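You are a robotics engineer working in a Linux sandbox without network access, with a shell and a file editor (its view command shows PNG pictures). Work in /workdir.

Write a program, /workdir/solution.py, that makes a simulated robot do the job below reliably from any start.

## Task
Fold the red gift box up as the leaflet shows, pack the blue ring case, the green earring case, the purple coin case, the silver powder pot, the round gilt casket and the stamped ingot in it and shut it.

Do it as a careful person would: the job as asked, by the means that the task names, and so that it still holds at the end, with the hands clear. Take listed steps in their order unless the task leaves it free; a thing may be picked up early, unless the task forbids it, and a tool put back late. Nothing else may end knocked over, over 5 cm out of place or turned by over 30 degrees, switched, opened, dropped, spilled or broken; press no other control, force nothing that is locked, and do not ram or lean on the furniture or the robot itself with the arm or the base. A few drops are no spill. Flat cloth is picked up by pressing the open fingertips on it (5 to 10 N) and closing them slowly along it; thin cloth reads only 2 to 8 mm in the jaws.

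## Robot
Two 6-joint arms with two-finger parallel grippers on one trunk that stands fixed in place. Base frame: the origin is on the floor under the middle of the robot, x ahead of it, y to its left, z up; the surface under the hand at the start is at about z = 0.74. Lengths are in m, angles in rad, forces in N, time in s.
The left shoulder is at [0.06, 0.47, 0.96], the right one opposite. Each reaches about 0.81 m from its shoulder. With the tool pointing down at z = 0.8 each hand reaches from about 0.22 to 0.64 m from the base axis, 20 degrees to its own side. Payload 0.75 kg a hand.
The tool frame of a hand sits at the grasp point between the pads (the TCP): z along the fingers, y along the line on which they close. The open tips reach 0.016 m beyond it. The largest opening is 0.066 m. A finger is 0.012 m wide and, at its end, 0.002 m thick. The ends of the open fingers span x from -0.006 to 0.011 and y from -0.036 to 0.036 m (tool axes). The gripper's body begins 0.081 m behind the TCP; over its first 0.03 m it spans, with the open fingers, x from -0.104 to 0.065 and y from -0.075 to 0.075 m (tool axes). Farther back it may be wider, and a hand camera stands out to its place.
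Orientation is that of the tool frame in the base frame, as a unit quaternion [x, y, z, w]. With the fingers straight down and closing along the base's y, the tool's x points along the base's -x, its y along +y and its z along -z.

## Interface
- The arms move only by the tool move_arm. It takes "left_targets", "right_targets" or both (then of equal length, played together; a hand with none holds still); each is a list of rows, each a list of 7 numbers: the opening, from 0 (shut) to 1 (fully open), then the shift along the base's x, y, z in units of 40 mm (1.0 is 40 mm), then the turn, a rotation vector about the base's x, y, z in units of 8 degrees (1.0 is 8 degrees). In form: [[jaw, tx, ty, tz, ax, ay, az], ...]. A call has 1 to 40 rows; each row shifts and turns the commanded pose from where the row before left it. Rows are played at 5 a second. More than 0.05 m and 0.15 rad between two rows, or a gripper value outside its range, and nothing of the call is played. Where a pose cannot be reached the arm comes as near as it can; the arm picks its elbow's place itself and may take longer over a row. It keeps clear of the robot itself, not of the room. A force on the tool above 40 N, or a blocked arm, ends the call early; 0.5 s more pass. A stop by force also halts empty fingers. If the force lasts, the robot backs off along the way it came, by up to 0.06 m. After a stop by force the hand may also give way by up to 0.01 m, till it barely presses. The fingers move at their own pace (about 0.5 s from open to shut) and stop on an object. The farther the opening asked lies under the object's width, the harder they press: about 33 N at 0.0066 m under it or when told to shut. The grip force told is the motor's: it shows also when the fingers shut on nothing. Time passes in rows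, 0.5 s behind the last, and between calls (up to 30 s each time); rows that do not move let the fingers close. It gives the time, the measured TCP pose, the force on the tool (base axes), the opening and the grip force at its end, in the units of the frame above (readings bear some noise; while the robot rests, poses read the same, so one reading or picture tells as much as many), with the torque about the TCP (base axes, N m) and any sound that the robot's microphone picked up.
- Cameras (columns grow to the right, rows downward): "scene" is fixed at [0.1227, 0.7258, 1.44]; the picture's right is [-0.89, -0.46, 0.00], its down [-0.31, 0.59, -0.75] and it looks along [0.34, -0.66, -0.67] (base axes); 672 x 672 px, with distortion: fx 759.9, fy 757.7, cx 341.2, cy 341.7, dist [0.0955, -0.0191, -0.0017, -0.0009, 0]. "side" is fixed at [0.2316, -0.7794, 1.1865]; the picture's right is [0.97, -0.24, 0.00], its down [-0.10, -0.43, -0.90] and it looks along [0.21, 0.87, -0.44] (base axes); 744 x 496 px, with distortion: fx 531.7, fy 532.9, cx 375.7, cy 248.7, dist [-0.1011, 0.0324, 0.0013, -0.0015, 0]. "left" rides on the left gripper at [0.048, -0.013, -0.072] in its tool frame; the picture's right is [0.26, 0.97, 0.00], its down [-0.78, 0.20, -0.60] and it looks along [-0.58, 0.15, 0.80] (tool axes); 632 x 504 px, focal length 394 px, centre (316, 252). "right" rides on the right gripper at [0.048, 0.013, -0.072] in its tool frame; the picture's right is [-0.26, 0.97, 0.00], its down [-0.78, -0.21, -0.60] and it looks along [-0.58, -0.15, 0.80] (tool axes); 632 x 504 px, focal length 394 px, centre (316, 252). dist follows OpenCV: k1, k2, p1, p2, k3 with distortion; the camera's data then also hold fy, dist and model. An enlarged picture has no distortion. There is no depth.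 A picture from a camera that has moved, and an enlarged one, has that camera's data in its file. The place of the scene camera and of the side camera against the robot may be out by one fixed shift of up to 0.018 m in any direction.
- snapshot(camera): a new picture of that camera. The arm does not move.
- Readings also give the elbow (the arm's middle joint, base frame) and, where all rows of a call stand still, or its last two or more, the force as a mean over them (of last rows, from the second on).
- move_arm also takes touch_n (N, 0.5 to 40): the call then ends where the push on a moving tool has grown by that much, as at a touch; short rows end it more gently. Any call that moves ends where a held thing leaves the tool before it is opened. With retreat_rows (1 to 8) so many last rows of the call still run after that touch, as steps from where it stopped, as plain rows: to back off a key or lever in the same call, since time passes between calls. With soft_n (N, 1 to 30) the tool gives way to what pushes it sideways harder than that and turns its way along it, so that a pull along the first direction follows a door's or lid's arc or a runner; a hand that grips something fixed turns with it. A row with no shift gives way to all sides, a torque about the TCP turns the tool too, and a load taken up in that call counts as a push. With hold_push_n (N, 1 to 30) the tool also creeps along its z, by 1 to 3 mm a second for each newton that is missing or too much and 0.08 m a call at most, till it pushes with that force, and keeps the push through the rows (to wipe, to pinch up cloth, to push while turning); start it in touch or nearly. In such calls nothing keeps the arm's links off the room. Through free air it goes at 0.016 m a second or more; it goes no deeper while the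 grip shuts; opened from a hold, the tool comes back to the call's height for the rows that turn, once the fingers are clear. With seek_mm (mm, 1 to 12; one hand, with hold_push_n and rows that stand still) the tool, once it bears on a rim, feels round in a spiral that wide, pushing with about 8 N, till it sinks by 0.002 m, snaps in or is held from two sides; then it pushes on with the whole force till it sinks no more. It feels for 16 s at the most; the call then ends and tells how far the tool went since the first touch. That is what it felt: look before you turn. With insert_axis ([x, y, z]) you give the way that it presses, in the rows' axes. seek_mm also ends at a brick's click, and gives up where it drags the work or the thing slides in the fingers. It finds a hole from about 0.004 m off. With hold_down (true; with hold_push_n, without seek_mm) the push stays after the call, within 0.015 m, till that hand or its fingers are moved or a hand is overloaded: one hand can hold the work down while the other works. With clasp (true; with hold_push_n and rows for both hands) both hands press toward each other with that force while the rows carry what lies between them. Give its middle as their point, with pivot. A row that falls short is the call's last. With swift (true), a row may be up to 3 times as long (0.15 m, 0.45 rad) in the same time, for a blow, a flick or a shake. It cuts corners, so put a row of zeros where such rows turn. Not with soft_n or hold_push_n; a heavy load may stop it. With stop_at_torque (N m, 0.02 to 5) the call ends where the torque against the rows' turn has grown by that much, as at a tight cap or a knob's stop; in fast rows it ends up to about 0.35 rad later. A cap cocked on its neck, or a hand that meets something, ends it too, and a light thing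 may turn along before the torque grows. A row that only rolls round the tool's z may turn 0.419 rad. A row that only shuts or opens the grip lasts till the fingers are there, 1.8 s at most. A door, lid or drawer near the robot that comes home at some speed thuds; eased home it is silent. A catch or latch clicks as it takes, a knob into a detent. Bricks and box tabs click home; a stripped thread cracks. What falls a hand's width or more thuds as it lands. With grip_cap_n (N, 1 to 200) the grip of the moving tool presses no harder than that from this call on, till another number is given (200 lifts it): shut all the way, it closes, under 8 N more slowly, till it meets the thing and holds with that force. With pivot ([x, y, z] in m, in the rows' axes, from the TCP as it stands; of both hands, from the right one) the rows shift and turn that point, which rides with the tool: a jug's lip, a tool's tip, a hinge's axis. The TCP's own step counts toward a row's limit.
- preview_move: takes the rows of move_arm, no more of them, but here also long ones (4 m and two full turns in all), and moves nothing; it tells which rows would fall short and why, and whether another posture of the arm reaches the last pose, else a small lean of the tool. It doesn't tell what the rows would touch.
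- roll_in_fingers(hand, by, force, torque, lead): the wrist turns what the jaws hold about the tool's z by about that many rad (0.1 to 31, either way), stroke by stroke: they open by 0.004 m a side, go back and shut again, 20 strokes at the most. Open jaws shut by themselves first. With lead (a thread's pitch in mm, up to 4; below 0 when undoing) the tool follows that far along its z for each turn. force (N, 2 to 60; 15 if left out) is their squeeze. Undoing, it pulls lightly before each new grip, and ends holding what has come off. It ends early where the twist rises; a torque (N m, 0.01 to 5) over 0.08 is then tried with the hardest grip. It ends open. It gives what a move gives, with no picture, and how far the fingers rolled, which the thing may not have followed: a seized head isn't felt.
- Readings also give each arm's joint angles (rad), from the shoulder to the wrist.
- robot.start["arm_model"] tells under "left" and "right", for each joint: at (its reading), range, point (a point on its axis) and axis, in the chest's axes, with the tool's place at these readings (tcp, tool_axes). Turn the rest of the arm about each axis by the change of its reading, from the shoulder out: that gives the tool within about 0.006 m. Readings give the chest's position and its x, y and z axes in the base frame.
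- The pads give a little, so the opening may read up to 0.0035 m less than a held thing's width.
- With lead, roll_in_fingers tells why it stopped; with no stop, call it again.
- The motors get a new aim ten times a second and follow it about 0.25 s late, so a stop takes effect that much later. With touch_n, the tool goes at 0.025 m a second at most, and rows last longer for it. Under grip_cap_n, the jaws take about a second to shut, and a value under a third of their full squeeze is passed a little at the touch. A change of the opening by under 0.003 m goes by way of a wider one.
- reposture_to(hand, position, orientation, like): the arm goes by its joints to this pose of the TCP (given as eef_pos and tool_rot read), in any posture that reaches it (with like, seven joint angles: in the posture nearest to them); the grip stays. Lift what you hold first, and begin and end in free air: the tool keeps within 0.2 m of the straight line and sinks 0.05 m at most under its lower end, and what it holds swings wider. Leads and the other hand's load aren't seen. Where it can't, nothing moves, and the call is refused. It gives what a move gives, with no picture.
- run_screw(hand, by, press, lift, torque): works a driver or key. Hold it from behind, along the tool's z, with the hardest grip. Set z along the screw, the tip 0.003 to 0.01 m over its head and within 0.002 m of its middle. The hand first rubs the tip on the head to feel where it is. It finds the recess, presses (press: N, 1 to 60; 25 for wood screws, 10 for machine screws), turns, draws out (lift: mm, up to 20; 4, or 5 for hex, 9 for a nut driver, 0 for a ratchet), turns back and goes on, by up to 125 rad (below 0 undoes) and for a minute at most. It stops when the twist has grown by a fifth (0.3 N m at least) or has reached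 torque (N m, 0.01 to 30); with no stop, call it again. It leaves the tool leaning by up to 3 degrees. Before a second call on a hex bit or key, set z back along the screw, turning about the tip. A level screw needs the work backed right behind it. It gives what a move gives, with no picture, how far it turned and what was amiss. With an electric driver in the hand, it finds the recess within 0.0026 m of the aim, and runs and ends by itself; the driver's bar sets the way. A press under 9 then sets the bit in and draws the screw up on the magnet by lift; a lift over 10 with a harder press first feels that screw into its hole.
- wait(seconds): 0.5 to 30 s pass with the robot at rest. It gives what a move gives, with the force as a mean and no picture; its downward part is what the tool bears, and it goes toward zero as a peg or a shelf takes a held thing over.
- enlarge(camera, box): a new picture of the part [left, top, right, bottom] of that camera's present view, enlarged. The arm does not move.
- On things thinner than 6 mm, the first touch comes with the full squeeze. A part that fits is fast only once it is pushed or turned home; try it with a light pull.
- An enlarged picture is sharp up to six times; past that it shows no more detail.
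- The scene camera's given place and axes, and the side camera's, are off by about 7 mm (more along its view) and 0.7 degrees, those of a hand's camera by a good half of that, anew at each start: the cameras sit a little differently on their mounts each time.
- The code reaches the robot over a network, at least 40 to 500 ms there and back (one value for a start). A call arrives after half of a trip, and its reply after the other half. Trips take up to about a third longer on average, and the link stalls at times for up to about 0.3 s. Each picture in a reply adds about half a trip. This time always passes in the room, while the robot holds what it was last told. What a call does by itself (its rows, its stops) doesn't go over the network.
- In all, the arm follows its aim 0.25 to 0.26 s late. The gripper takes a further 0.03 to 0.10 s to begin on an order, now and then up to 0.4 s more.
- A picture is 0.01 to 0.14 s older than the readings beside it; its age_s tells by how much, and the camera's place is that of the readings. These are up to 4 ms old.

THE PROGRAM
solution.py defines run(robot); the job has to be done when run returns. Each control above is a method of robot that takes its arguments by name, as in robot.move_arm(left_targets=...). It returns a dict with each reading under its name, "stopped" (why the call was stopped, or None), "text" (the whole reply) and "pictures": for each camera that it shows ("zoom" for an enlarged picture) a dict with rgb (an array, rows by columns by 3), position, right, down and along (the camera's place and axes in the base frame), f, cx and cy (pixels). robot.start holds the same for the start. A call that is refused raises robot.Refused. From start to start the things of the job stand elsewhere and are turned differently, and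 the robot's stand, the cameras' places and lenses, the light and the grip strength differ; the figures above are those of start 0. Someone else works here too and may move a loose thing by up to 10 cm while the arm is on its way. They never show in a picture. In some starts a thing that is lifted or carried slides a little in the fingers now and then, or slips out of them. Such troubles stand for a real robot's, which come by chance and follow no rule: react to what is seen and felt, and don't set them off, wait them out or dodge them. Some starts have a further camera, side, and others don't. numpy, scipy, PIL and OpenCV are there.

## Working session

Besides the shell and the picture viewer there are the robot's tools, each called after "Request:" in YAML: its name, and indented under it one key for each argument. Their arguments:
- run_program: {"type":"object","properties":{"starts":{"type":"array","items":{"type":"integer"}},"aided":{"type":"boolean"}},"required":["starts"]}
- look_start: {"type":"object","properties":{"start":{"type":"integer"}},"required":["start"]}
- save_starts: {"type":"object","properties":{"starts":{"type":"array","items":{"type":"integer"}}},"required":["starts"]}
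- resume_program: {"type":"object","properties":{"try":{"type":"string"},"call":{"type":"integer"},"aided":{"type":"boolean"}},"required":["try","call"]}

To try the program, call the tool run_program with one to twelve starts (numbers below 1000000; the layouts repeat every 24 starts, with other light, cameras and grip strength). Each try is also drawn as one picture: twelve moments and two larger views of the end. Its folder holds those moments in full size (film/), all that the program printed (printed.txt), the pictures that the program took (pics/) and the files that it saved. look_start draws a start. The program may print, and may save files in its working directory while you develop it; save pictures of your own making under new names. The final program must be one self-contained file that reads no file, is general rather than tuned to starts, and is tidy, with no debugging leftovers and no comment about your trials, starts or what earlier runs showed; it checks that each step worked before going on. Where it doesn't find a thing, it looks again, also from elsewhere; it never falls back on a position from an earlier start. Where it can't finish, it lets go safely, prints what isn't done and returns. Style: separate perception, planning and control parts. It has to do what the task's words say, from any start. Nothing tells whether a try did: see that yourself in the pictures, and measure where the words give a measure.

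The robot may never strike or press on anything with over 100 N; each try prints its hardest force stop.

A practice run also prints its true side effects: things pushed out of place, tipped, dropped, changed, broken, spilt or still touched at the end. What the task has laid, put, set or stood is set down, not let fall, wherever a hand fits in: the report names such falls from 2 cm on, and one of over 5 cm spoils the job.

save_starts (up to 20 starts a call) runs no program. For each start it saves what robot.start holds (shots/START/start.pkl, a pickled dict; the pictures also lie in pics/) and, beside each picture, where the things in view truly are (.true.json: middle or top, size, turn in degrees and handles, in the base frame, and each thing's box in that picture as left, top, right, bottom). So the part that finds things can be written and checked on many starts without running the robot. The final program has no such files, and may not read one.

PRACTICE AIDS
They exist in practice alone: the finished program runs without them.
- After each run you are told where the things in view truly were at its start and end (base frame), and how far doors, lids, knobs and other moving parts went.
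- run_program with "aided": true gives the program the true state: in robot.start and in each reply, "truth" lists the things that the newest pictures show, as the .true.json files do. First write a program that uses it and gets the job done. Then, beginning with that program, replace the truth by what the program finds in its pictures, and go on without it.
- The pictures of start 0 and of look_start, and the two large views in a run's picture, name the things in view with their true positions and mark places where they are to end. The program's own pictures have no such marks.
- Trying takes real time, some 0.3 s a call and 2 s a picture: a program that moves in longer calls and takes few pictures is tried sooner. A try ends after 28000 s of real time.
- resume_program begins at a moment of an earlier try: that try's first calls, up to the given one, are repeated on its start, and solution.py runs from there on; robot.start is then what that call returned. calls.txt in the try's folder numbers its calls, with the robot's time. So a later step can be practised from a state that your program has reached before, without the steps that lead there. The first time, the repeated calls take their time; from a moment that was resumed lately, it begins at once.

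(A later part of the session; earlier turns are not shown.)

Request:
run_program:
  starts: [0,2,5,8,11,14,15,16,17,19,20,21]
  aided: true

```text
start 0: the program ran to its end; ended at 1643 s after 765 calls; force stops 1, the hardest at 40 N; side effects: none; picture: runs/026_start0/film.png
truly, at the start (base frame, m): red gift box middle [0.438, -0.005, 0.741], turned 19.0 degrees; blue ring case middle [0.552, 0.461, 0.75], turned 47.0 degrees; red gift box inside top [0.438, -0.004, 0.743], turned 19.0 degrees; green earring case middle [0.59, 0.241, 0.749], turned -49.0 degrees; purple coin case middle [0.335, -0.35, 0.748], turned 166.0 degrees; silver powder pot middle [0.438, 0.351, 0.75], turned -133.0 degrees; round gilt casket middle [0.392, -0.256, 0.75], turned -58.0 degrees; stamped ingot middle [0.494, -0.247, 0.748], turned -142.0 degrees; red gift box left front ear middle [0.356, -0.134, 0.741], turned to -0.0 degrees (shut 90.0, open 0.0); red gift box left side middle [0.325, -0.044, 0.741], turned to 0.0 degrees (shut 90.0, open 0.0); red gift box left lid wing middle [0.275, 0.132, 0.741], turned to 0.0 degrees (shut 90.0, open 0.0); red gift box lid middle [0.38, 0.165, 0.741], turned to -0.0 degrees (shut 90.0, open 0.0); red gift box left back ear middle [0.295, 0.043, 0.741], turned to 0.0 degrees (shut 90.0, open 0.0); red gift box back wall middle [0.408, 0.082, 0.741], turned to -0.0 degrees (shut 90.0, open 0.0); red gift box lid flap middle [0.353, 0.244, 0.741], turned to 0.0 degrees (shut 90.0, open 0.0); red gift box front wall middle [0.469, -0.093, 0.741], turned to -0.0 degrees (shut 90.0, open 0.0)
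truly, at the end (base frame, m): red gift box middle [0.409, -0.006, 0.741], turned -2.0 degrees; blue ring case middle [0.459, 0.021, 0.753], turned -93.0 degrees; red gift box inside top [0.409, -0.005, 0.743], turned -2.0 degrees; green earring case middle [0.41, 0.03, 0.752], turned -91.0 degrees; purple coin case middle [0.457, -0.029, 0.751], turned -90.0 degrees; silver powder pot middle [0.356, 0.022, 0.753], turned 166.0 degrees; round gilt casket middle [0.359, -0.03, 0.753], turned 15.0 degrees; stamped ingot middle [0.407, -0.025, 0.751], turned -91.0 degrees; red gift box wall top middle [0.407, -0.072, 0.789], turned to 83.7 degrees (shut 90.0, open 0.0); red gift box left front ear middle [0.34, -0.07, 0.764], turned to 89.6 degrees (shut 90.0, open 0.0); wooden cloth tray middle [0.455, -0.605, 0.75], turned 0.0 degrees; red gift box front wall middle [0.407, -0.076, 0.765], turned to 89.4 degrees (shut 90.0, open 0.0); red gift box inner wall middle [0.407, -0.069, 0.766], turned to 95.4 degrees (shut 90.0, open 0.0); red gift box left back ear middle [0.341, 0.062, 0.764], turned to 89.5 degrees (shut 90.0, open 0.0); red gift box lid flap middle [0.407, -0.064, 0.764], turned to 84.9 degrees (shut 90.0, open 0.0); red gift box back wall middle [0.411, 0.064, 0.765], turned to 87.5 degrees (shut 90.0, open 0.0)
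truly, parts that move: red gift box left front ear turns from 90 (shut) to 0 (open) degrees: -0 at the start, -60.8 to 157.2 on the way, 89.6 at the end; red gift box left side turns from 90 (shut) to 0 (open) degrees: 0 at the start, 0 to 155.3 on the way, 91.5 at the end; red gift box left lid wing turns from 90 (shut) to 0 (open) degrees: 0 at the start, 0 to 155.5 on the way, 89 at the end; red gift box lid turns from 90 (shut) to 0 (open) degrees: -0 at the start, -0.4 to 94.8 on the way, 94.8 at the end; red gift box left back ear turns from 90 (shut) to 0 (open) degrees: 0 at the start, -60.7 to 156.9 on the way, 89.5 at the end; red gift box back wall turns from 90 (shut) to 0 (open) degrees: -0 at the start, -3.3 to 90.5 on the way, 87.5 at the end; red gift box lid flap turns from 90 (shut) to 0 (open) degrees: 0 at the start, 0 to 117.4 on the way, 84.9 at the end; red gift box front wall turns from 90 (shut) to 0 (open) degrees: -0 at the start, -2.6 to 90.7 on the way, 89.4 at the end
The box is folded, packed and shut.

start 2: the program ran to its end; ended at 1635 s after 865 calls; force stops 3, the hardest at 44 N; side effects: none; picture: runs/026_start2/film.png
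truly, at the start (base frame, m): red gift box middle [0.425, 0.047, 0.741], turned -24.0 degrees; blue ring case middle [0.467, 0.39, 0.75], turned -166.0 degrees; red gift box inside top [0.426, 0.049, 0.743], turned -24.0 degrees; green earring case middle [0.371, 0.373, 0.749], turned 4.0 degrees; purple coin case middle [0.479, -0.193, 0.748], turned -29.0 degrees; silver powder pot middle [0.451, 0.467, 0.75], turned -173.0 degrees; round gilt casket middle [0.547, -0.199, 0.75], turned -59.0 degrees; stamped ingot middle [0.36, -0.398, 0.748], turned -117.0 degrees; red gift box left front ear middle [0.277, 0.01, 0.741], turned to -0.0 degrees (shut 90.0, open 0.0); red gift box inner wall middle [0.365, -0.086, 0.741], turned to 0.0 degrees (shut 90.0, open 0.0); red gift box wall top middle [0.376, -0.062, 0.741], turned to -0.0 degrees (shut 90.0, open 0.0); red gift box front wall middle [0.387, -0.037, 0.741], turned to -0.0 degrees (shut 90.0, open 0.0); red gift box left side middle [0.316, 0.097, 0.741], turned to 0.0 degrees (shut 90.0, open 0.0); red gift box right front ear middle [0.495, -0.089, 0.741], turned to -0.0 degrees (shut 90.0, open 0.0); red gift box left back ear middle [0.354, 0.181, 0.741], turned to 0.0 degrees (shut 90.0, open 0.0); red gift box right side middle [0.534, -0.003, 0.741], turned to 0.0 degrees (shut 90.0, open 0.0)
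truly, at the end (base frame, m): red gift box middle [0.426, -0.003, 0.741], turned -1.0 degrees; blue ring case middle [0.474, 0.022, 0.753], turned 89.0 degrees; red gift box inside top [0.426, -0.001, 0.743], turned -1.0 degrees; green earring case middle [0.427, 0.032, 0.752], turned -91.0 degrees; purple coin case middle [0.475, -0.029, 0.751], turned 0.0 degrees; silver powder pot middle [0.376, 0.026, 0.753], turned 95.0 degrees; round gilt casket middle [0.376, -0.025, 0.753], turned 15.0 degrees; stamped ingot middle [0.423, -0.023, 0.751], turned -91.0 degrees; wooden cloth tray middle [0.455, -0.555, 0.75], turned 0.0 degrees; red gift box wall top middle [0.424, -0.069, 0.788], turned to 94.3 degrees (shut 90.0, open 0.0); red gift box left front ear middle [0.357, -0.067, 0.764], turned to 89.6 degrees (shut 90.0, open 0.0); red gift box left back ear middle [0.358, 0.065, 0.764], turned to 89.5 degrees (shut 90.0, open 0.0); red gift box front wall middle [0.424, -0.072, 0.765], turned to 89.4 degrees (shut 90.0, open 0.0); red gift box inner wall middle [0.424, -0.065, 0.765], turned to 84.8 degrees (shut 90.0, open 0.0); red gift box back wall middle [0.427, 0.067, 0.765], turned to 87.4 degrees (shut 90.0, open 0.0); red gift box lid flap middle [0.424, -0.06, 0.766], turned to 85.4 degrees (shut 90.0, open 0.0)
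truly, parts that move: red gift box left front ear turns from 90 (shut) to 0 (open) degrees: -0 at the start, -28.2 to 156.9 on the way, 89.6 at the end; red gift box inner wall turns from 90 (shut) to 0 (open) degrees: 0 at the start, 0 to 109 on the way, 84.8 at the end; red gift box wall top turns from 90 (shut) to 0 (open) degrees: -0 at the start, -0.1 to 110.1 on the way, 94.3 at the end; red gift box front wall turns from 90 (shut) to 0 (open) degrees: -0 at the start, -1.9 to 90.7 on the way, 89.4 at the end; red gift box left side turns from 90 (shut) to 0 (open) degrees: 0 at the start, 0 to 146.9 on the way, 91.6 at the end; red gift box right front ear turns from 90 (shut) to 0 (open) degrees: -0 at the start, -43.3 to 154.9 on the way, 89.6 at the end; red gift box left back ear turns from 90 (shut) to 0 (open) degrees: 0 at the start, -28.1 to 156.4 on the way, 89.5 at the end; red gift box right side turns from 90 (shut) to 0 (open) degrees: 0 at the start, 0 to 151.5 on the way, 89.8 at the end
TROUBLE the lid does not stay shut
The box is folded, packed and shut.

start 5: the program ran to its end; ended at 1413 s after 702 calls; force stops 0; side effects: none; picture: runs/026_start5/film.png
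truly, at the start (base frame, m): red gift box middle [0.456, -0.042, 0.741], turned 3.0 degrees; blue ring case middle [0.622, 0.405, 0.75], turned 167.0 degrees; red gift box inside top [0.456, -0.041, 0.743], turned 3.0 degrees; green earring case middle [0.334, 0.342, 0.749], turned 64.0 degrees; purple coin case middle [0.418, -0.273, 0.748], turned 38.0 degrees; silver powder pot middle [0.409, 0.334, 0.75], turned -176.0 degrees; round gilt casket middle [0.585, -0.263, 0.75], turned -178.0 degrees; stamped ingot middle [0.425, -0.357, 0.748], turned -3.0 degrees; red gift box left front ear middle [0.341, -0.143, 0.741], turned to -0.0 degrees (shut 90.0, open 0.0); red gift box left side middle [0.336, -0.049, 0.741], turned to 0.0 degrees (shut 90.0, open 0.0); red gift box lid middle [0.446, 0.138, 0.741], turned to -0.0 degrees (shut 90.0, open 0.0); red gift box left lid wing middle [0.337, 0.135, 0.741], turned to 0.0 degrees (shut 90.0, open 0.0); red gift box lid flap middle [0.442, 0.221, 0.741], turned to 0.0 degrees (shut 90.0, open 0.0); red gift box back wall middle [0.451, 0.05, 0.741], turned to -0.0 degrees (shut 90.0, open 0.0); red gift box front wall middle [0.461, -0.135, 0.741], turned to -0.0 degrees (shut 90.0, open 0.0); red gift box left back ear middle [0.331, 0.043, 0.741], turned to 0.0 degrees (shut 90.0, open 0.0)
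truly, at the end (base frame, m): red gift box middle [0.408, -0.009, 0.741], turned -1.0 degrees; blue ring case middle [0.458, 0.019, 0.753], turned 89.0 degrees; red gift box inside top [0.409, -0.007, 0.743], turned -1.0 degrees; green earring case middle [0.408, 0.027, 0.752], turned -91.0 degrees; purple coin case middle [0.457, -0.03, 0.751], turned 87.0 degrees; silver powder pot middle [0.357, 0.018, 0.753], turned 106.0 degrees; round gilt casket middle [0.359, -0.028, 0.753], turned -59.0 degrees; stamped ingot middle [0.408, -0.026, 0.751], turned 90.0 degrees; red gift box wall top middle [0.407, -0.075, 0.788], turned to 92.6 degrees (shut 90.0, open 0.0); red gift box left front ear middle [0.34, -0.073, 0.764], turned to 89.6 degrees (shut 90.0, open 0.0); wooden cloth tray middle [0.455, -0.605, 0.75], turned 0.0 degrees; red gift box front wall middle [0.407, -0.078, 0.765], turned to 89.4 degrees (shut 90.0, open 0.0); red gift box left back ear middle [0.34, 0.059, 0.764], turned to 89.5 degrees (shut 90.0, open 0.0); red gift box inner wall middle [0.407, -0.071, 0.765], turned to 86.6 degrees (shut 90.0, open 0.0); red gift box lid flap middle [0.407, -0.066, 0.768], turned to 86.5 degrees (shut 90.0, open 0.0); red gift box back wall middle [0.41, 0.062, 0.765], turned to 87.3 degrees (shut 90.0, open 0.0)
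truly, parts that move: red gift box left front ear turns from 90 (shut) to 0 (open) degrees: -0 at the start, -28.8 to 156.9 on the way, 89.6 at the end; red gift box left side turns from 90 (shut) to 0 (open) degrees: 0 at the start, 0 to 148.2 on the way, 91.3 at the end; red gift box lid turns from 90 (shut) to 0 (open) degrees: -0 at the start, -0.3 to 93 on the way, 93 at the end; red gift box left lid wing turns from 90 (shut) to 0 (open) degrees: 0 at the start, 0 to 159 on the way, 89.4 at the end; red gift box lid flap turns from 90 (shut) to 0 (open) degrees: 0 at the start, 0 to 120.8 on the way, 86.5 at the end; red gift box back wall turns from 90 (shut) to 0 (open) degrees: -0 at the start, -0.6 to 90.6 on the way, 87.3 at the end; red gift box front wall turns from 90 (shut) to 0 (open) degrees: -0 at the start, -0.9 to 90.6 on the way, 89.4 at the end; red gift box left back ear turns from 90 (shut) to 0 (open) degrees: 0 at the start, -28.9 to 156.3 on the way, 89.5 at the end
The box is folded, packed and shut.

start 8: the program ran to its end; ended at 1468 s after 711 calls; force stops 0; side effects: none; picture: runs/026_start8/film.png
truly, at the start (base frame, m): red gift box middle [0.455, 0.085, 0.741], turned 25.0 degrees; blue ring case middle [0.509, 0.388, 0.75], turned 87.0 degrees; red gift box inside top [0.455, 0.086, 0.743], turned 25.0 degrees; green earring case middle [0.402, 0.513, 0.749], turned 126.0 degrees; purple coin case middle [0.525, -0.331, 0.748], turned 17.0 degrees; silver powder pot middle [0.634, 0.44, 0.75], turned -158.0 degrees; round gilt casket middle [0.432, -0.143, 0.75], turned -45.0 degrees; stamped ingot middle [0.528, -0.183, 0.748], turned -16.0 degrees; red gift box left front ear middle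 [0.387, -0.052, 0.741], turned to -0.0 degrees (shut 90.0, open 0.0); red gift box left side middle [0.346, 0.034, 0.741], turned to 0.0 degrees (shut 90.0, open 0.0); red gift box front wall middle [0.495, 0.001, 0.741], turned to -0.0 degrees (shut 90.0, open 0.0); red gift box wall top middle [0.506, -0.024, 0.741], turned to -0.0 degrees (shut 90.0, open 0.0); red gift box left back ear middle [0.308, 0.118, 0.741], turned to 0.0 degrees (shut 90.0, open 0.0); red gift box inner wall middle [0.517, -0.048, 0.741], turned to -0.0 degrees (shut 90.0, open 0.0); red gift box right lid wing middle [0.477, 0.297, 0.741], turned to 0.0 degrees (shut 90.0, open 0.0); red gift box back wall middle [0.416, 0.169, 0.741], turned to -0.0 degrees (shut 90.0, open 0.0)
truly, at the end (base frame, m): red gift box middle [0.41, -0.023, 0.741], turned -3.0 degrees; blue ring case middle [0.459, 0.0, 0.753], turned -4.0 degrees; red gift box inside top [0.41, -0.021, 0.743], turned -3.0 degrees; green earring case middle [0.411, 0.011, 0.752], turned 86.0 degrees; purple coin case middle [0.457, -0.053, 0.751], turned 85.0 degrees; silver powder pot middle [0.36, 0.005, 0.753], turned 94.0 degrees; round gilt casket middle [0.361, -0.044, 0.753], turned 12.0 degrees; stamped ingot middle [0.409, -0.044, 0.751], turned 87.0 degrees; wooden cloth tray middle [0.455, -0.505, 0.75], turned 0.0 degrees; red gift box wall top middle [0.407, -0.089, 0.788], turned to 93.2 degrees (shut 90.0, open 0.0); red gift box left front ear middle [0.34, -0.085, 0.764], turned to 89.6 degrees (shut 90.0, open 0.0); red gift box front wall middle [0.406, -0.092, 0.765], turned to 89.4 degrees (shut 90.0, open 0.0); red gift box inner wall middle [0.407, -0.085, 0.765], turned to 86.0 degrees (shut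 90.0, open 0.0); red gift box lid flap middle [0.407, -0.08, 0.766], turned to 85.8 degrees (shut 90.0, open 0.0); red gift box right front ear middle [0.473, -0.092, 0.764], turned to 89.6 degrees (shut 90.0, open 0.0); red gift box left back ear middle [0.345, 0.047, 0.764], turned to 89.5 degrees (shut 90.0, open 0.0)
truly, parts that move: red gift box left front ear turns from 90 (shut) to 0 (open) degrees: -0 at the start, -29.6 to 157.1 on the way, 89.6 at the end; red gift box left side turns from 90 (shut) to 0 (open) degrees: 0 at the start, 0 to 149.1 on the way, 91.6 at the end; red gift box front wall turns from 90 (shut) to 0 (open) degrees: -0 at the start, -3.1 to 90.7 on the way, 89.4 at the end; red gift box wall top turns from 90 (shut) to 0 (open) degrees: -0 at the start, -0.1 to 114.1 on the way, 93.2 at the end; red gift box left back ear turns from 90 (shut) to 0 (open) degrees: 0 at the start, -30 to 156.4 on the way, 89.5 at the end; red gift box inner wall turns from 90 (shut) to 0 (open) degrees: -0 at the start, -0 to 109.3 on the way, 86 at the end; red gift box right lid wing turns from 90 (shut) to 0 (open) degrees: 0 at the start, 0 to 162.7 on the way, 93.2 at the end; red gift box back wall turns from 90 (shut) to 0 (open) degrees: -0 at the start, -1.9 to 90.5 on the way, 87.4 at the end
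The box is folded, packed and shut.

start 11: the program ran to its end; ended at 1452 s after 719 calls; force stops 0; side effects: none; picture: runs/026_start11/film.png
truly, at the start (base frame, m): red gift box middle [0.479, 0.035, 0.741], turned 2.0 degrees; blue ring case middle [0.543, 0.421, 0.75], turned 42.0 degrees; red gift box inside top [0.478, 0.037, 0.743], turned 2.0 degrees; green earring case middle [0.443, 0.375, 0.749], turned 57.0 degrees; purple coin case middle [0.382, -0.201, 0.748], turned -13.0 degrees; silver powder pot middle [0.368, 0.362, 0.75], turned 140.0 degrees; round gilt casket middle [0.684, -0.359, 0.75], turned 21.0 degrees; stamped ingot middle [0.461, -0.312, 0.748], turned 165.0 degrees; red gift box left lid wing middle [0.364, 0.215, 0.741], turned to 0.0 degrees (shut 90.0, open 0.0); red gift box left back ear middle [0.356, 0.124, 0.741], turned to 0.0 degrees (shut 90.0, open 0.0); red gift box lid middle [0.474, 0.215, 0.741], turned to -0.0 degrees (shut 90.0, open 0.0); red gift box back wall middle [0.476, 0.128, 0.741], turned to -0.0 degrees (shut 90.0, open 0.0); red gift box left side middle [0.358, 0.032, 0.741], turned to 0.0 degrees (shut 90.0, open 0.0); red gift box lid flap middle [0.471, 0.298, 0.741], turned to 0.0 degrees (shut 90.0, open 0.0); red gift box left front ear middle [0.361, -0.063, 0.741], turned to -0.0 degrees (shut 90.0, open 0.0); red gift box right lid wing middle [0.583, 0.221, 0.741], turned to 0.0 degrees (shut 90.0, open 0.0)
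truly, at the end (base frame, m): red gift box middle [0.399, -0.008, 0.741], turned -1.0 degrees; blue ring case middle [0.447, 0.019, 0.753], turned -91.0 degrees; red gift box inside top [0.399, -0.007, 0.743], turned -1.0 degrees; green earring case middle [0.401, 0.026, 0.752], turned -90.0 degrees; purple coin case middle [0.448, -0.034, 0.751], turned -1.0 degrees; silver powder pot middle [0.346, 0.019, 0.753], turned 64.0 degrees; round gilt casket middle [0.348, -0.032, 0.753], turned 96.0 degrees; stamped ingot middle [0.399, -0.028, 0.751], turned -90.0 degrees; red gift box wall top middle [0.398, -0.074, 0.789], turned to 85.6 degrees (shut 90.0, open 0.0); red gift box left front ear middle [0.331, -0.073, 0.764], turned to 89.6 degrees (shut 90.0, open 0.0); red gift box front wall middle [0.398, -0.078, 0.765], turned to 89.4 degrees (shut 90.0, open 0.0); red gift box inner wall middle [0.398, -0.07, 0.766], turned to 93.5 degrees (shut 90.0, open 0.0); red gift box lid flap middle [0.398, -0.066, 0.765], turned to 85.3 degrees (shut 90.0, open 0.0); red gift box left back ear middle [0.33, 0.059, 0.764], turned to 89.5 degrees (shut 90.0, open 0.0); red gift box back wall middle [0.4, 0.062, 0.765], turned to 87.5 degrees (shut 90.0, open 0.0); red gift box right front ear middle [0.465, -0.075, 0.764], turned to 89.6 degrees (shut 90.0, open 0.0)
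truly, parts that move: red gift box left lid wing turns from 90 (shut) to 0 (open) degrees: 0 at the start, 0 to 158.4 on the way, 90 at the end; red gift box left back ear turns from 90 (shut) to 0 (open) degrees: 0 at the start, -28.2 to 156.4 on the way, 89.5 at the end; red gift box lid turns from 90 (shut) to 0 (open) degrees: -0 at the start, -0.2 to 94.4 on the way, 94.4 at the end; red gift box back wall turns from 90 (shut) to 0 (open) degrees: -0 at the start, -2.7 to 90.6 on the way, 87.5 at the end; red gift box left side turns from 90 (shut) to 0 (open) degrees: 0 at the start, 0 to 147 on the way, 91.5 at the end; red gift box lid flap turns from 90 (shut) to 0 (open) degrees: 0 at the start, 0 to 116.5 on the way, 85.3 at the end; red gift box left front ear turns from 90 (shut) to 0 (open) degrees: -0 at the start, -28.3 to 156.8 on the way, 89.6 at the end; red gift box right lid wing turns from 90 (shut) to 0 (open) degrees: 0 at the start, 0 to 166.9 on the way, 94.3 at the end
The box is folded, packed and shut.

start 14: the program ran to its end; ended at 1565 s after 799 calls; force stops 1, the hardest at 40 N; side effects: none; picture: runs/026_start14/film.png
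truly, at the start (base frame, m): red gift box middle [0.454, -0.03, 0.741], turned -10.0 degrees; blue ring case middle [0.497, 0.305, 0.75], turned 22.0 degrees; red gift box inside top [0.454, -0.028, 0.743], turned -10.0 degrees; green earring case middle [0.351, 0.311, 0.749], turned 17.0 degrees; purple coin case middle [0.348, -0.316, 0.748], turned 33.0 degrees; silver powder pot middle [0.464, 0.44, 0.75], turned -9.0 degrees; round gilt casket middle [0.504, -0.465, 0.75], turned 118.0 degrees; stamped ingot middle [0.451, -0.264, 0.748], turned -18.0 degrees; red gift box left front ear middle [0.319, -0.102, 0.741], turned to -0.0 degrees (shut 90.0, open 0.0); red gift box front wall middle [0.438, -0.121, 0.741], turned to -0.0 degrees (shut 90.0, open 0.0); red gift box wall top middle [0.433, -0.147, 0.741], turned to -0.0 degrees (shut 90.0, open 0.0); red gift box left side middle [0.336, -0.008, 0.741], turned to 0.0 degrees (shut 90.0, open 0.0); red gift box inner wall middle [0.428, -0.173, 0.741], turned to -0.0 degrees (shut 90.0, open 0.0); red gift box left back ear middle [0.352, 0.082, 0.741], turned to 0.0 degrees (shut 90.0, open 0.0); red gift box left lid wing middle [0.379, 0.17, 0.741], turned to 0.0 degrees (shut 90.0, open 0.0); red gift box back wall middle [0.471, 0.062, 0.741], turned to -0.0 degrees (shut 90.0, open 0.0)
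truly, at the end (base frame, m): red gift box middle [0.413, -0.028, 0.741], turned -2.0 degrees; blue ring case middle [0.463, -0.001, 0.753], turned -92.0 degrees; red gift box inside top [0.414, -0.026, 0.743], turned -2.0 degrees; green earring case middle [0.414, 0.007, 0.752], turned -92.0 degrees; purple coin case middle [0.461, -0.051, 0.751], turned 88.0 degrees; silver powder pot middle [0.364, 0.0, 0.753], turned -100.0 degrees; round gilt casket middle [0.363, -0.054, 0.753], turned -123.0 degrees; stamped ingot middle [0.413, -0.046, 0.751], turned 88.0 degrees; red gift box wall top middle [0.411, -0.094, 0.788], turned to 91.7 degrees (shut 90.0, open 0.0); red gift box left front ear middle [0.345, -0.091, 0.764], turned to 89.6 degrees (shut 90.0, open 0.0); red gift box front wall middle [0.411, -0.097, 0.765], turned to 89.4 degrees (shut 90.0, open 0.0); red gift box inner wall middle [0.411, -0.09, 0.765], turned to 87.5 degrees (shut 90.0, open 0.0); red gift box lid flap middle [0.412, -0.085, 0.768], turned to 86.3 degrees (shut 90.0, open 0.0); wooden cloth tray middle [0.455, -0.605, 0.75], turned 0.0 degrees; red gift box right front ear middle [0.478, -0.096, 0.764], turned to 89.6 degrees (shut 90.0, open 0.0); red gift box left back ear middle [0.346, 0.04, 0.764], turned to 89.5 degrees (shut 90.0, open 0.0)
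truly, parts that move: red gift box left front ear turns from 90 (shut) to 0 (open) degrees: -0 at the start, -36.8 to 156.6 on the way, 89.6 at the end; red gift box front wall turns from 90 (shut) to 0 (open) degrees: -0 at the start, -0.6 to 90.7 on the way, 89.4 at the end; red gift box wall top turns from 90 (shut) to 0 (open) degrees: -0 at the start, -0.3 to 107.8 on the way, 91.7 at the end; red gift box left side turns from 90 (shut) to 0 (open) degrees: 0 at the start, 0 to 148.9 on the way, 91.6 at the end; red gift box inner wall turns from 90 (shut) to 0 (open) degrees: -0 at the start, -0 to 110.4 on the way, 87.5 at the end; red gift box left back ear turns from 90 (shut) to 0 (open) degrees: 0 at the start, -36.8 to 155.9 on the way, 89.5 at the end; red gift box left lid wing turns from 90 (shut) to 0 (open) degrees: 0 at the start, 0 to 161.8 on the way, 93.4 at the end; red gift box back wall turns from 90 (shut) to 0 (open) degrees: -0 at the start, -1.1 to 90.5 on the way, 87.4 at the end
The box is folded, packed and shut.

start 15: the program ran to its end; ended at 1517 s after 736 calls; force stops 0; side effects: none; picture: runs/026_start15/film.png
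truly, at the start (base frame, m): red gift box middle [0.455, -0.056, 0.741], turned 7.0 degrees; blue ring case middle [0.408, 0.312, 0.75], turned -145.0 degrees; red gift box inside top [0.455, -0.054, 0.743], turned 7.0 degrees; green earring case middle [0.582, 0.318, 0.749], turned 104.0 degrees; purple coin case middle [0.587, -0.371, 0.748], turned -107.0 degrees; silver powder pot middle [0.501, 0.351, 0.75], turned -116.0 degrees; round gilt casket middle [0.34, -0.392, 0.75], turned -68.0 degrees; stamped ingot middle [0.43, -0.294, 0.748], turned -88.0 degrees; red gift box left front ear middle [0.347, -0.165, 0.741], turned to -0.0 degrees (shut 90.0, open 0.0); red gift box left side middle [0.336, -0.071, 0.741], turned to 0.0 degrees (shut 90.0, open 0.0); red gift box front wall middle [0.466, -0.148, 0.741], turned to -0.0 degrees (shut 90.0, open 0.0); red gift box wall top middle [0.47, -0.175, 0.741], turned to -0.0 degrees (shut 90.0, open 0.0); red gift box left back ear middle [0.324, 0.021, 0.741], turned to 0.0 degrees (shut 90.0, open 0.0); red gift box inner wall middle [0.473, -0.201, 0.741], turned to -0.0 degrees (shut 90.0, open 0.0); red gift box left lid wing middle [0.323, 0.112, 0.741], turned to 0.0 degrees (shut 90.0, open 0.0); red gift box back wall middle [0.443, 0.036, 0.741], turned to -0.0 degrees (shut 90.0, open 0.0)
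truly, at the end (base frame, m): red gift box middle [0.414, -0.008, 0.741], turned -2.0 degrees; blue ring case middle [0.465, 0.016, 0.753], turned 177.0 degrees; red gift box inside top [0.415, -0.006, 0.743], turned -2.0 degrees; green earring case middle [0.414, 0.025, 0.752], turned 87.0 degrees; purple coin case middle [0.462, -0.032, 0.751], turned -1.0 degrees; silver powder pot middle [0.363, 0.021, 0.753], turned 162.0 degrees; round gilt casket middle [0.364, -0.028, 0.753], turned 5.0 degrees; stamped ingot middle [0.413, -0.031, 0.751], turned -93.0 degrees; red gift box wall top middle [0.412, -0.074, 0.788], turned to 93.2 degrees (shut 90.0, open 0.0); red gift box left front ear middle [0.344, -0.071, 0.765], turned to 89.6 degrees (shut 90.0, open 0.0); red gift box front wall middle [0.412, -0.077, 0.765], turned to 89.4 degrees (shut 90.0, open 0.0); red gift box left back ear middle [0.347, 0.061, 0.765], turned to 89.4 degrees (shut 90.0, open 0.0); red gift box inner wall middle [0.412, -0.07, 0.765], turned to 86.0 degrees (shut 90.0, open 0.0); red gift box lid flap middle [0.412, -0.066, 0.765], turned to 85.2 degrees (shut 90.0, open 0.0); red gift box back wall middle [0.417, 0.062, 0.765], turned to 87.5 degrees (shut 90.0, open 0.0); red gift box right front ear middle [0.479, -0.077, 0.765], turned to 89.6 degrees (shut 90.0, open 0.0)
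truly, parts that move: red gift box left front ear turns from 90 (shut) to 0 (open) degrees: -0 at the start, -27.9 to 157.1 on the way, 89.6 at the end; red gift box left side turns from 90 (shut) to 0 (open) degrees: 0 at the start, 0 to 146.6 on the way, 89.6 at the end; red gift box front wall turns from 90 (shut) to 0 (open) degrees: -0 at the start, -2.5 to 90.7 on the way, 89.4 at the end; red gift box wall top turns from 90 (shut) to 0 (open) degrees: -0 at the start, -0.4 to 98 on the way, 93.2 at the end; red gift box left back ear turns from 90 (shut) to 0 (open) degrees: 0 at the start, -27.9 to 156.2 on the way, 89.4 at the end; red gift box inner wall turns from 90 (shut) to 0 (open) degrees: -0 at the start, -0 to 105.6 on the way, 86 at the end; red gift box left lid wing turns from 90 (shut) to 0 (open) degrees: 0 at the start, 0 to 156.6 on the way, 88.5 at the end; red gift box back wall turns from 90 (shut) to 0 (open) degrees: -0 at the start, -2.3 to 90.5 on the way, 87.5 at the end
The box is folded, packed and shut.

start 16: the program ran to its end; ended at 1401 s after 697 calls; force stops 0; side effects: none; picture: runs/026_start16/film.png
truly, at the start (base frame, m): red gift box middle [0.433, -0.053, 0.741], turned 17.0 degrees; blue ring case middle [0.522, 0.227, 0.75], turned -105.0 degrees; red gift box inside top [0.432, -0.051, 0.743], turned 17.0 degrees; green earring case middle [0.627, 0.278, 0.749], turned 16.0 degrees; purple coin case middle [0.571, -0.369, 0.748], turned -93.0 degrees; silver powder pot middle [0.357, 0.407, 0.75], turned -13.0 degrees; round gilt casket middle [0.404, -0.293, 0.75], turned 93.0 degrees; stamped ingot middle [0.558, -0.293, 0.748], turned -19.0 degrees; red gift box left front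 ear middle [0.345, -0.178, 0.741], turned to -0.0 degrees (shut 90.0, open 0.0); red gift box wall top middle [0.467, -0.167, 0.741], turned to -0.0 degrees (shut 90.0, open 0.0); red gift box inner wall middle [0.475, -0.193, 0.741], turned to -0.0 degrees (shut 90.0, open 0.0); red gift box front wall middle [0.46, -0.142, 0.741], turned to -0.0 degrees (shut 90.0, open 0.0); red gift box left side middle [0.318, -0.087, 0.741], turned to 0.0 degrees (shut 90.0, open 0.0); red gift box left lid wing middle [0.275, 0.091, 0.741], turned to 0.0 degrees (shut 90.0, open 0.0); red gift box left back ear middle [0.291, 0.001, 0.741], turned to 0.0 degrees (shut 90.0, open 0.0); red gift box lid middle [0.381, 0.12, 0.741], turned to -0.0 degrees (shut 90.0, open 0.0)
truly, at the end (base frame, m): red gift box middle [0.418, -0.005, 0.741], turned -1.0 degrees; blue ring case middle [0.467, 0.025, 0.753], turned 179.0 degrees; red gift box inside top [0.418, -0.003, 0.743], turned -1.0 degrees; green earring case middle [0.417, 0.03, 0.752], turned -91.0 degrees; purple coin case middle [0.468, -0.033, 0.751], turned -2.0 degrees; silver powder pot middle [0.367, 0.023, 0.753], turned -90.0 degrees; round gilt casket middle [0.367, -0.028, 0.753], turned 136.0 degrees; stamped ingot middle [0.417, -0.026, 0.751], turned 88.0 degrees; red gift box wall top middle [0.417, -0.071, 0.789], turned to 83.3 degrees (shut 90.0, open 0.0); red gift box left front ear middle [0.35, -0.07, 0.764], turned to 89.6 degrees (shut 90.0, open 0.0); red gift box front wall middle [0.417, -0.074, 0.765], turned to 89.4 degrees (shut 90.0, open 0.0); red gift box inner wall middle [0.417, -0.067, 0.766], turned to 95.8 degrees (shut 90.0, open 0.0); red gift box left back ear middle [0.35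, 0.062, 0.764], turned to 89.5 degrees (shut 90.0, open 0.0); red gift box lid flap middle [0.417, -0.063, 0.765], turned to 85.3 degrees (shut 90.0, open 0.0); red gift box back wall middle [0.42, 0.065, 0.765], turned to 87.4 degrees (shut 90.0, open 0.0); red gift box right front ear middle [0.484, -0.072, 0.764], turned to 89.6 degrees (shut 90.0, open 0.0)
truly, parts that move: red gift box left front ear turns from 90 (shut) to 0 (open) degrees: -0 at the start, -19.8 to 157 on the way, 89.6 at the end; red gift box wall top turns from 90 (shut) to 0 (open) degrees: -0 at the start, -0.3 to 103 on the way, 83.3 at the end; red gift box inner wall turns from 90 (shut) to 0 (open) degrees: -0 at the start, -0 to 111.8 on the way, 95.8 at the end; red gift box front wall turns from 90 (shut) to 0 (open) degrees: -0 at the start, -3.5 to 91 on the way, 89.4 at the end; red gift box left side turns from 90 (shut) to 0 (open) degrees: 0 at the start, 0 to 143.3 on the way, 91.6 at the end; red gift box left lid wing turns from 90 (shut) to 0 (open) degrees: 0 at the start, 0 to 161.9 on the way, 91.7 at the end; red gift box left back ear turns from 90 (shut) to 0 (open) degrees: 0 at the start, -19.8 to 157.2 on the way, 89.5 at the end; red gift box lid turns from 90 (shut) to 0 (open) degrees: -0 at the start, -0.3 to 94.4 on the way, 94.4 at the end
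The box is folded, packed and shut.

start 17: the program ran to its end; ended at 1397 s after 657 calls; force stops 2, the hardest at 40 N; side effects: gift ingot was dropped, not set down; stamped ingot was let fall 5 cm into its place; picture: runs/026_start17/film.png
truly, at the start (base frame, m): red gift box middle [0.425, -0.102, 0.741], turned -8.0 degrees; blue ring case middle [0.431, 0.284, 0.75], turned 10.0 degrees; red gift box inside top [0.425, -0.1, 0.743], turned -8.0 degrees; green earring case middle [0.482, 0.399, 0.749], turned 10.0 degrees; purple coin case middle [0.339, -0.318, 0.748], turned -168.0 degrees; silver powder pot middle [0.527, 0.249, 0.75], turned -57.0 degrees; round gilt casket middle [0.405, -0.377, 0.75], turned 22.0 degrees; stamped ingot middle [0.481, -0.408, 0.748], turned 6.0 degrees; red gift box left lid wing middle [0.343, 0.095, 0.741], turned to 0.0 degrees (shut 90.0, open 0.0); red gift box left back ear middle [0.32, 0.007, 0.741], turned to 0.0 degrees (shut 90.0, open 0.0); red gift box lid middle [0.452, 0.076, 0.741], turned to -0.0 degrees (shut 90.0, open 0.0); red gift box lid flap middle [0.464, 0.158, 0.741], turned to 0.0 degrees (shut 90.0, open 0.0); red gift box inner wall middle [0.404, -0.247, 0.741], turned to -0.0 degrees (shut 90.0, open 0.0); red gift box wall top middle [0.408, -0.22, 0.741], turned to -0.0 degrees (shut 90.0, open 0.0); red gift box front wall middle [0.412, -0.194, 0.741], turned to -0.0 degrees (shut 90.0, open 0.0); red gift box left front ear middle [0.293, -0.178, 0.741], turned to -0.0 degrees (shut 90.0, open 0.0)
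truly, at the end (base frame, m): red gift box middle [0.413, -0.008, 0.741], turned 0.0 degrees; blue ring case middle [0.46, 0.02, 0.753], turned -89.0 degrees; red gift box inside top [0.413, -0.007, 0.743], turned 0.0 degrees; green earring case middle [0.416, 0.027, 0.752], turned -89.0 degrees; purple coin case middle [0.464, -0.029, 0.751], turned -91.0 degrees; silver powder pot middle [0.36, 0.02, 0.753], turned -118.0 degrees; round gilt casket middle [0.365, -0.031, 0.753], turned 98.0 degrees; stamped ingot middle [0.473, -0.328, 0.752], turned 28.0 degrees; red gift box lid flap middle [0.412, 0.246, 0.757], turned to 56.3 degrees (shut 90.0, open 0.0); red gift box left lid wing middle [0.322, 0.174, 0.759], turned to 94.6 degrees (shut 90.0, open 0.0); red gift box lid middle [0.412, 0.172, 0.742], turned to -0.1 degrees (shut 90.0, open 0.0); red gift box right lid wing middle [0.502, 0.175, 0.759], turned to 96.0 degrees (shut 90.0, open 0.0); red gift box wall top middle [0.414, -0.075, 0.789], turned to 81.9 degrees (shut 90.0, open 0.0); red gift box left front ear middle [0.346, -0.075, 0.766], turned to 89.9 degrees (shut 90.0, open 0.0); red gift box front wall middle [0.414, -0.078, 0.765], turned to 89.4 degrees (shut 90.0, open 0.0); red gift box inner wall middle [0.414, -0.071, 0.766], turned to 97.1 degrees (shut 90.0, open 0.0)
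truly, parts that move: red gift box left lid wing turns from 90 (shut) to 0 (open) degrees: 0 at the start, 0 to 160.9 on the way, 94.6 at the end; red gift box left back ear turns from 90 (shut) to 0 (open) degrees: 0 at the start, -27.8 to 156.5 on the way, 87.7 at the end; red gift box lid turns from 90 (shut) to 0 (open) degrees: -0 at the start, -0.3 to 0.6 on the way, -0.1 at the end; red gift box lid flap turns from 90 (shut) to 0 (open) degrees: 0 at the start, 0 to 114.1 on the way, 56.3 at the end; red gift box inner wall turns from 90 (shut) to 0 (open) degrees: -0 at the start, -0 to 110.2 on the way, 97.1 at the end; red gift box wall top turns from 90 (shut) to 0 (open) degrees: -0 at the start, -0.2 to 109.1 on the way, 81.9 at the end; red gift box front wall turns from 90 (shut) to 0 (open) degrees: -0 at the start, -1.8 to 90.6 on the way, 89.4 at the end; red gift box left front ear turns from 90 (shut) to 0 (open) degrees: -0 at the start, -27.5 to 156.4 on the way, 89.9 at the end
TROUBLE the stamped ingot is not to be found
TROUBLE the stamped ingot is not to be found
Stopped: the stamped ingot is not to be found. Not done: pack the stamped ingot; shut the lid

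start 19: the program ran to its end; ended at 1630 s after 761 calls; force stops 2, the hardest at 40 N; side effects: none; picture: runs/026_start19/film.png
truly, at the start (base frame, m): red gift box middle [0.431, -0.095, 0.741], turned 25.0 degrees; blue ring case middle [0.543, 0.297, 0.75], turned 105.0 degrees; red gift box inside top [0.43, -0.093, 0.743], turned 25.0 degrees; green earring case middle [0.526, 0.193, 0.749], turned -147.0 degrees; purple coin case middle [0.688, -0.431, 0.748], turned -123.0 degrees; silver powder pot middle [0.361, 0.365, 0.75], turned 5.0 degrees; round gilt casket middle [0.602, -0.34, 0.75], turned 34.0 degrees; stamped ingot middle [0.455, -0.355, 0.748], turned -148.0 degrees; red gift box left front ear middle [0.363, -0.232, 0.741], turned to -0.0 degrees (shut 90.0, open 0.0); red gift box front wall middle [0.47, -0.179, 0.741], turned to -0.0 degrees (shut 90.0, open 0.0); red gift box wall top middle [0.482, -0.203, 0.741], turned to -0.0 degrees (shut 90.0, open 0.0); red gift box left side middle [0.322, -0.146, 0.741], turned to 0.0 degrees (shut 90.0, open 0.0); red gift box inner wall middle [0.493, -0.227, 0.741], turned to -0.0 degrees (shut 90.0, open 0.0); red gift box lid middle [0.353, 0.068, 0.741], turned to -0.0 degrees (shut 90.0, open 0.0); red gift box lid flap middle [0.318, 0.143, 0.741], turned to 0.0 degrees (shut 90.0, open 0.0); red gift box left lid wing middle [0.253, 0.024, 0.741], turned to 0.0 degrees (shut 90.0, open 0.0)
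truly, at the end (base frame, m): red gift box middle [0.414, -0.13, 0.741], turned -11.0 degrees; blue ring case middle [0.467, -0.132, 0.753], turned -14.0 degrees; red gift box inside top [0.414, -0.128, 0.743], turned -11.0 degrees; green earring case middle [0.419, -0.1, 0.752], turned 80.0 degrees; purple coin case middle [0.455, -0.169, 0.751], turned -14.0 degrees; silver powder pot middle [0.362, -0.113, 0.753], turned -81.0 degrees; round gilt casket middle [0.357, -0.149, 0.753], turned 159.0 degrees; stamped ingot middle [0.407, -0.151, 0.751], turned -99.0 degrees; red gift box wall top middle [0.401, -0.194, 0.788], turned to 93.0 degrees (shut 90.0, open 0.0); red gift box front wall middle [0.401, -0.198, 0.765], turned to 89.4 degrees (shut 90.0, open 0.0); red gift box left front ear middle [0.336, -0.182, 0.764], turned to 89.6 degrees (shut 90.0, open 0.0); red gift box inner wall middle [0.402, -0.191, 0.765], turned to 86.1 degrees (shut 90.0, open 0.0); red gift box right front ear middle [0.467, -0.207, 0.764], turned to 89.6 degrees (shut 90.0, open 0.0); red gift box left side middle [0.319, -0.112, 0.765], turned to 91.6 degrees (shut 90.0, open 0.0); red gift box right side middle [0.508, -0.147, 0.765], turned to 91.5 degrees (shut 90.0, open 0.0); red gift box lid flap middle [0.435, -0.018, 0.906], turned to 54.8 degrees (shut 90.0, open 0.0)
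truly, parts that move: red gift box left front ear turns from 90 (shut) to 0 (open) degrees: -0 at the start, -29.4 to 157 on the way, 89.6 at the end; red gift box front wall turns from 90 (shut) to 0 (open) degrees: -0 at the start, -2.5 to 90.8 on the way, 89.4 at the end; red gift box wall top turns from 90 (shut) to 0 (open) degrees: -0 at the start, -0.3 to 109.7 on the way, 93 at the end; red gift box left side turns from 90 (shut) to 0 (open) degrees: 0 at the start, 0 to 149 on the way, 91.6 at the end; red gift box inner wall turns from 90 (shut) to 0 (open) degrees: -0 at the start, -0 to 109.5 on the way, 86.1 at the end; red gift box lid turns from 90 (shut) to 0 (open) degrees: -0 at the start, -0.3 to 87.8 on the way, 50.4 at the end; red gift box lid flap turns from 90 (shut) to 0 (open) degrees: 0 at the start, 0 to 131.1 on the way, 54.8 at the end; red gift box left lid wing turns from 90 (shut) to 0 (open) degrees: 0 at the start, 0 to 163.1 on the way, 90.2 at the end
TROUBLE the box cannot be made out
TROUBLE the box cannot be made out
Stopped: the box cannot be made out. Not done: shut the lid

start 20: the program ran to its end; ended at 1519 s after 666 calls; force stops 0; side effects: none; picture: runs/026_start20/film.png
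truly, at the start (base frame, m): red gift box middle [0.45, -0.073, 0.741], turned -2.0 degrees; blue ring case middle [0.611, 0.303, 0.75], turned 32.0 degrees; red gift box inside top [0.45, -0.072, 0.743], turned -2.0 degrees; green earring case middle [0.445, 0.317, 0.749], turned -61.0 degrees; purple coin case middle [0.368, -0.409, 0.748], turned 10.0 degrees; silver powder pot middle [0.395, 0.393, 0.75], turned -15.0 degrees; round gilt casket middle [0.665, -0.326, 0.75], turned -113.0 degrees; stamped ingot middle [0.497, -0.338, 0.748], turned -84.0 degrees; red gift box left lid wing middle [0.348, 0.114, 0.741], turned to 0.0 degrees (shut 90.0, open 0.0); red gift box left back ear middle [0.334, 0.024, 0.741], turned to 0.0 degrees (shut 90.0, open 0.0); red gift box lid middle [0.458, 0.107, 0.741], turned to -0.0 degrees (shut 90.0, open 0.0); red gift box lid flap middle [0.461, 0.19, 0.741], turned to 0.0 degrees (shut 90.0, open 0.0); red gift box left front ear middle [0.327, -0.163, 0.741], turned to -0.0 degrees (shut 90.0, open 0.0); red gift box back wall middle [0.454, 0.019, 0.741], turned to -0.0 degrees (shut 90.0, open 0.0); red gift box wall top middle [0.446, -0.193, 0.741], turned to -0.0 degrees (shut 90.0, open 0.0); red gift box inner wall middle [0.445, -0.219, 0.741], turned to -0.0 degrees (shut 90.0, open 0.0)
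truly, at the end (base frame, m): red gift box middle [0.41, -0.021, 0.741], turned -1.0 degrees; blue ring case middle [0.459, 0.005, 0.753], turned -1.0 degrees; red gift box inside top [0.41, -0.019, 0.743], turned -1.0 degrees; green earring case middle [0.411, 0.013, 0.752], turned -91.0 degrees; purple coin case middle [0.456, -0.044, 0.751], turned 90.0 degrees; silver powder pot middle [0.359, 0.005, 0.753], turned -91.0 degrees; round gilt casket middle [0.36, -0.045, 0.753], turned -24.0 degrees; stamped ingot middle [0.407, -0.041, 0.751], turned -92.0 degrees; red gift box wall top middle [0.409, -0.087, 0.789], turned to 90.0 degrees (shut 90.0, open 0.0); red gift box left front ear middle [0.342, -0.085, 0.764], turned to 89.6 degrees (shut 90.0, open 0.0); red gift box front wall middle [0.409, -0.09, 0.765], turned to 89.4 degrees (shut 90.0, open 0.0); red gift box inner wall middle [0.409, -0.083, 0.765], turned to 89.2 degrees (shut 90.0, open 0.0); red gift box lid flap middle [0.409, -0.079, 0.764], turned to 84.8 degrees (shut 90.0, open 0.0); red gift box left back ear middle [0.342, 0.046, 0.764], turned to 89.5 degrees (shut 90.0, open 0.0); red gift box right front ear middle [0.476, -0.088, 0.765], turned to 89.6 degrees (shut 90.0, open 0.0); red gift box back wall middle [0.412, 0.049, 0.765], turned to 87.5 degrees (shut 90.0, open 0.0)
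truly, parts that move: red gift box left lid wing turns from 90 (shut) to 0 (open) degrees: 0 at the start, 0 to 156.5 on the way, 89 at the end; red gift box left back ear turns from 90 (shut) to 0 (open) degrees: 0 at the start, -15.9 to 156.6 on the way, 89.5 at the end; red gift box lid turns from 90 (shut) to 0 (open) degrees: -0 at the start, -0.3 to 94.8 on the way, 94.8 at the end; red gift box lid flap turns from 90 (shut) to 0 (open) degrees: 0 at the start, 0 to 113.4 on the way, 84.8 at the end; red gift box left front ear turns from 90 (shut) to 0 (open) degrees: -0 at the start, -15.9 to 156.8 on the way, 89.6 at the end; red gift box back wall turns from 90 (shut) to 0 (open) degrees: -0 at the start, -1.2 to 90.6 on the way, 87.5 at the end; red gift box wall top turns from 90 (shut) to 0 (open) degrees: -0 at the start, -0.2 to 105.4 on the way, 90 at the end; red gift box inner wall turns from 90 (shut) to 0 (open) degrees: -0 at the start, -0 to 110.5 on the way, 89.2 at the end
The box is folded, packed and shut.

start 21: the program ran to its end; ended at 1333 s after 596 calls; force stops 0; side effects: none; picture: runs/026_start21/film.png
truly, at the start (base frame, m): red gift box middle [0.431, -0.061, 0.741], turned 13.0 degrees; blue ring case middle [0.557, 0.42, 0.75], turned -50.0 degrees; red gift box inside top [0.43, -0.059, 0.743], turned 13.0 degrees; green earring case middle [0.448, 0.379, 0.749], turned 89.0 degrees; purple coin case middle [0.598, -0.258, 0.748], turned 3.0 degrees; silver powder pot middle [0.364, 0.348, 0.75], turned -38.0 degrees; round gilt casket middle [0.47, -0.443, 0.75], turned 73.0 degrees; stamped ingot middle [0.722, -0.223, 0.748], turned 47.0 degrees; red gift box left lid wing middle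 [0.282, 0.093, 0.741], turned to 0.0 degrees (shut 90.0, open 0.0); red gift box lid middle [0.39, 0.115, 0.741], turned to -0.0 degrees (shut 90.0, open 0.0); red gift box lid flap middle [0.371, 0.196, 0.741], turned to 0.0 degrees (shut 90.0, open 0.0); blue work t-shirt middle [0.399, -0.809, 0.79]; red gift box back wall middle [0.41, 0.03, 0.741], turned to -0.0 degrees (shut 90.0, open 0.0); red gift box left back ear middle [0.293, 0.002, 0.741], turned to 0.0 degrees (shut 90.0, open 0.0); red gift box right lid wing middle [0.496, 0.142, 0.741], turned to 0.0 degrees (shut 90.0, open 0.0); red gift box right back ear middle [0.527, 0.056, 0.741], turned to 0.0 degrees (shut 90.0, open 0.0)
truly, at the end (base frame, m): red gift box middle [0.401, -0.012, 0.741], turned 0.0 degrees; blue ring case middle [0.45, 0.016, 0.753], turned -90.0 degrees; red gift box inside top [0.401, -0.011, 0.743], turned 0.0 degrees; green earring case middle [0.412, 0.022, 0.752], turned 94.0 degrees; purple coin case middle [0.454, -0.034, 0.751], turned 89.0 degrees; silver powder pot middle [0.351, 0.013, 0.753], turned -28.0 degrees; round gilt casket middle [0.35, -0.036, 0.753], turned 163.0 degrees; stamped ingot middle [0.722, -0.223, 0.748], turned 47.0 degrees; red gift box lid flap middle [0.401, 0.243, 0.757], turned to 53.2 degrees (shut 90.0, open 0.0); red gift box left lid wing middle [0.308, 0.171, 0.759], turned to 87.2 degrees (shut 90.0, open 0.0); red gift box lid middle [0.401, 0.168, 0.741], turned to -0.0 degrees (shut 90.0, open 0.0); red gift box right lid wing middle [0.491, 0.171, 0.759], turned to 94.7 degrees (shut 90.0, open 0.0); red gift box wall top middle [0.401, -0.078, 0.789], turned to 81.3 degrees (shut 90.0, open 0.0); red gift box left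 front ear middle [0.333, -0.078, 0.766], turned to 89.6 degrees (shut 90.0, open 0.0); wooden cloth tray middle [0.455, -0.605, 0.75], turned 0.0 degrees; red gift box front wall middle [0.401, -0.082, 0.765], turned to 89.4 degrees (shut 90.0, open 0.0)
truly, parts that move: red gift box left lid wing turns from 90 (shut) to 0 (open) degrees: 0 at the start, 0 to 152.8 on the way, 87.2 at the end; red gift box lid turns from 90 (shut) to 0 (open) degrees: -0 at the start, -0.3 to 2.7 on the way, -0 at the end; red gift box lid flap turns from 90 (shut) to 0 (open) degrees: 0 at the start, 0 to 105.4 on the way, 53.2 at the end; red gift box back wall turns from 90 (shut) to 0 (open) degrees: -0 at the start, -1.8 to 2.4 on the way, 0 at the end; red gift box left back ear turns from 90 (shut) to 0 (open) degrees: 0 at the start, -28.1 to 154.4 on the way, 87.3 at the end; red gift box right lid wing turns from 90 (shut) to 0 (open) degrees: 0 at the start, 0 to 164.8 on the way, 94.7 at the end; red gift box right back ear turns from 90 (shut) to 0 (open) degrees: 0 at the start, -32.3 to 153.2 on the way, 86.5 at the end; red gift box left front ear turns from 90 (shut) to 0 (open) degrees: -0 at the start, -28.2 to 156.7 on the way, 89.6 at the end
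TROUBLE the stamped ingot cannot be got hold of
TROUBLE the stamped ingot cannot be got hold of
Stopped: the stamped ingot cannot be got hold of. Not done: pack the stamped ingot; shut the lid
```

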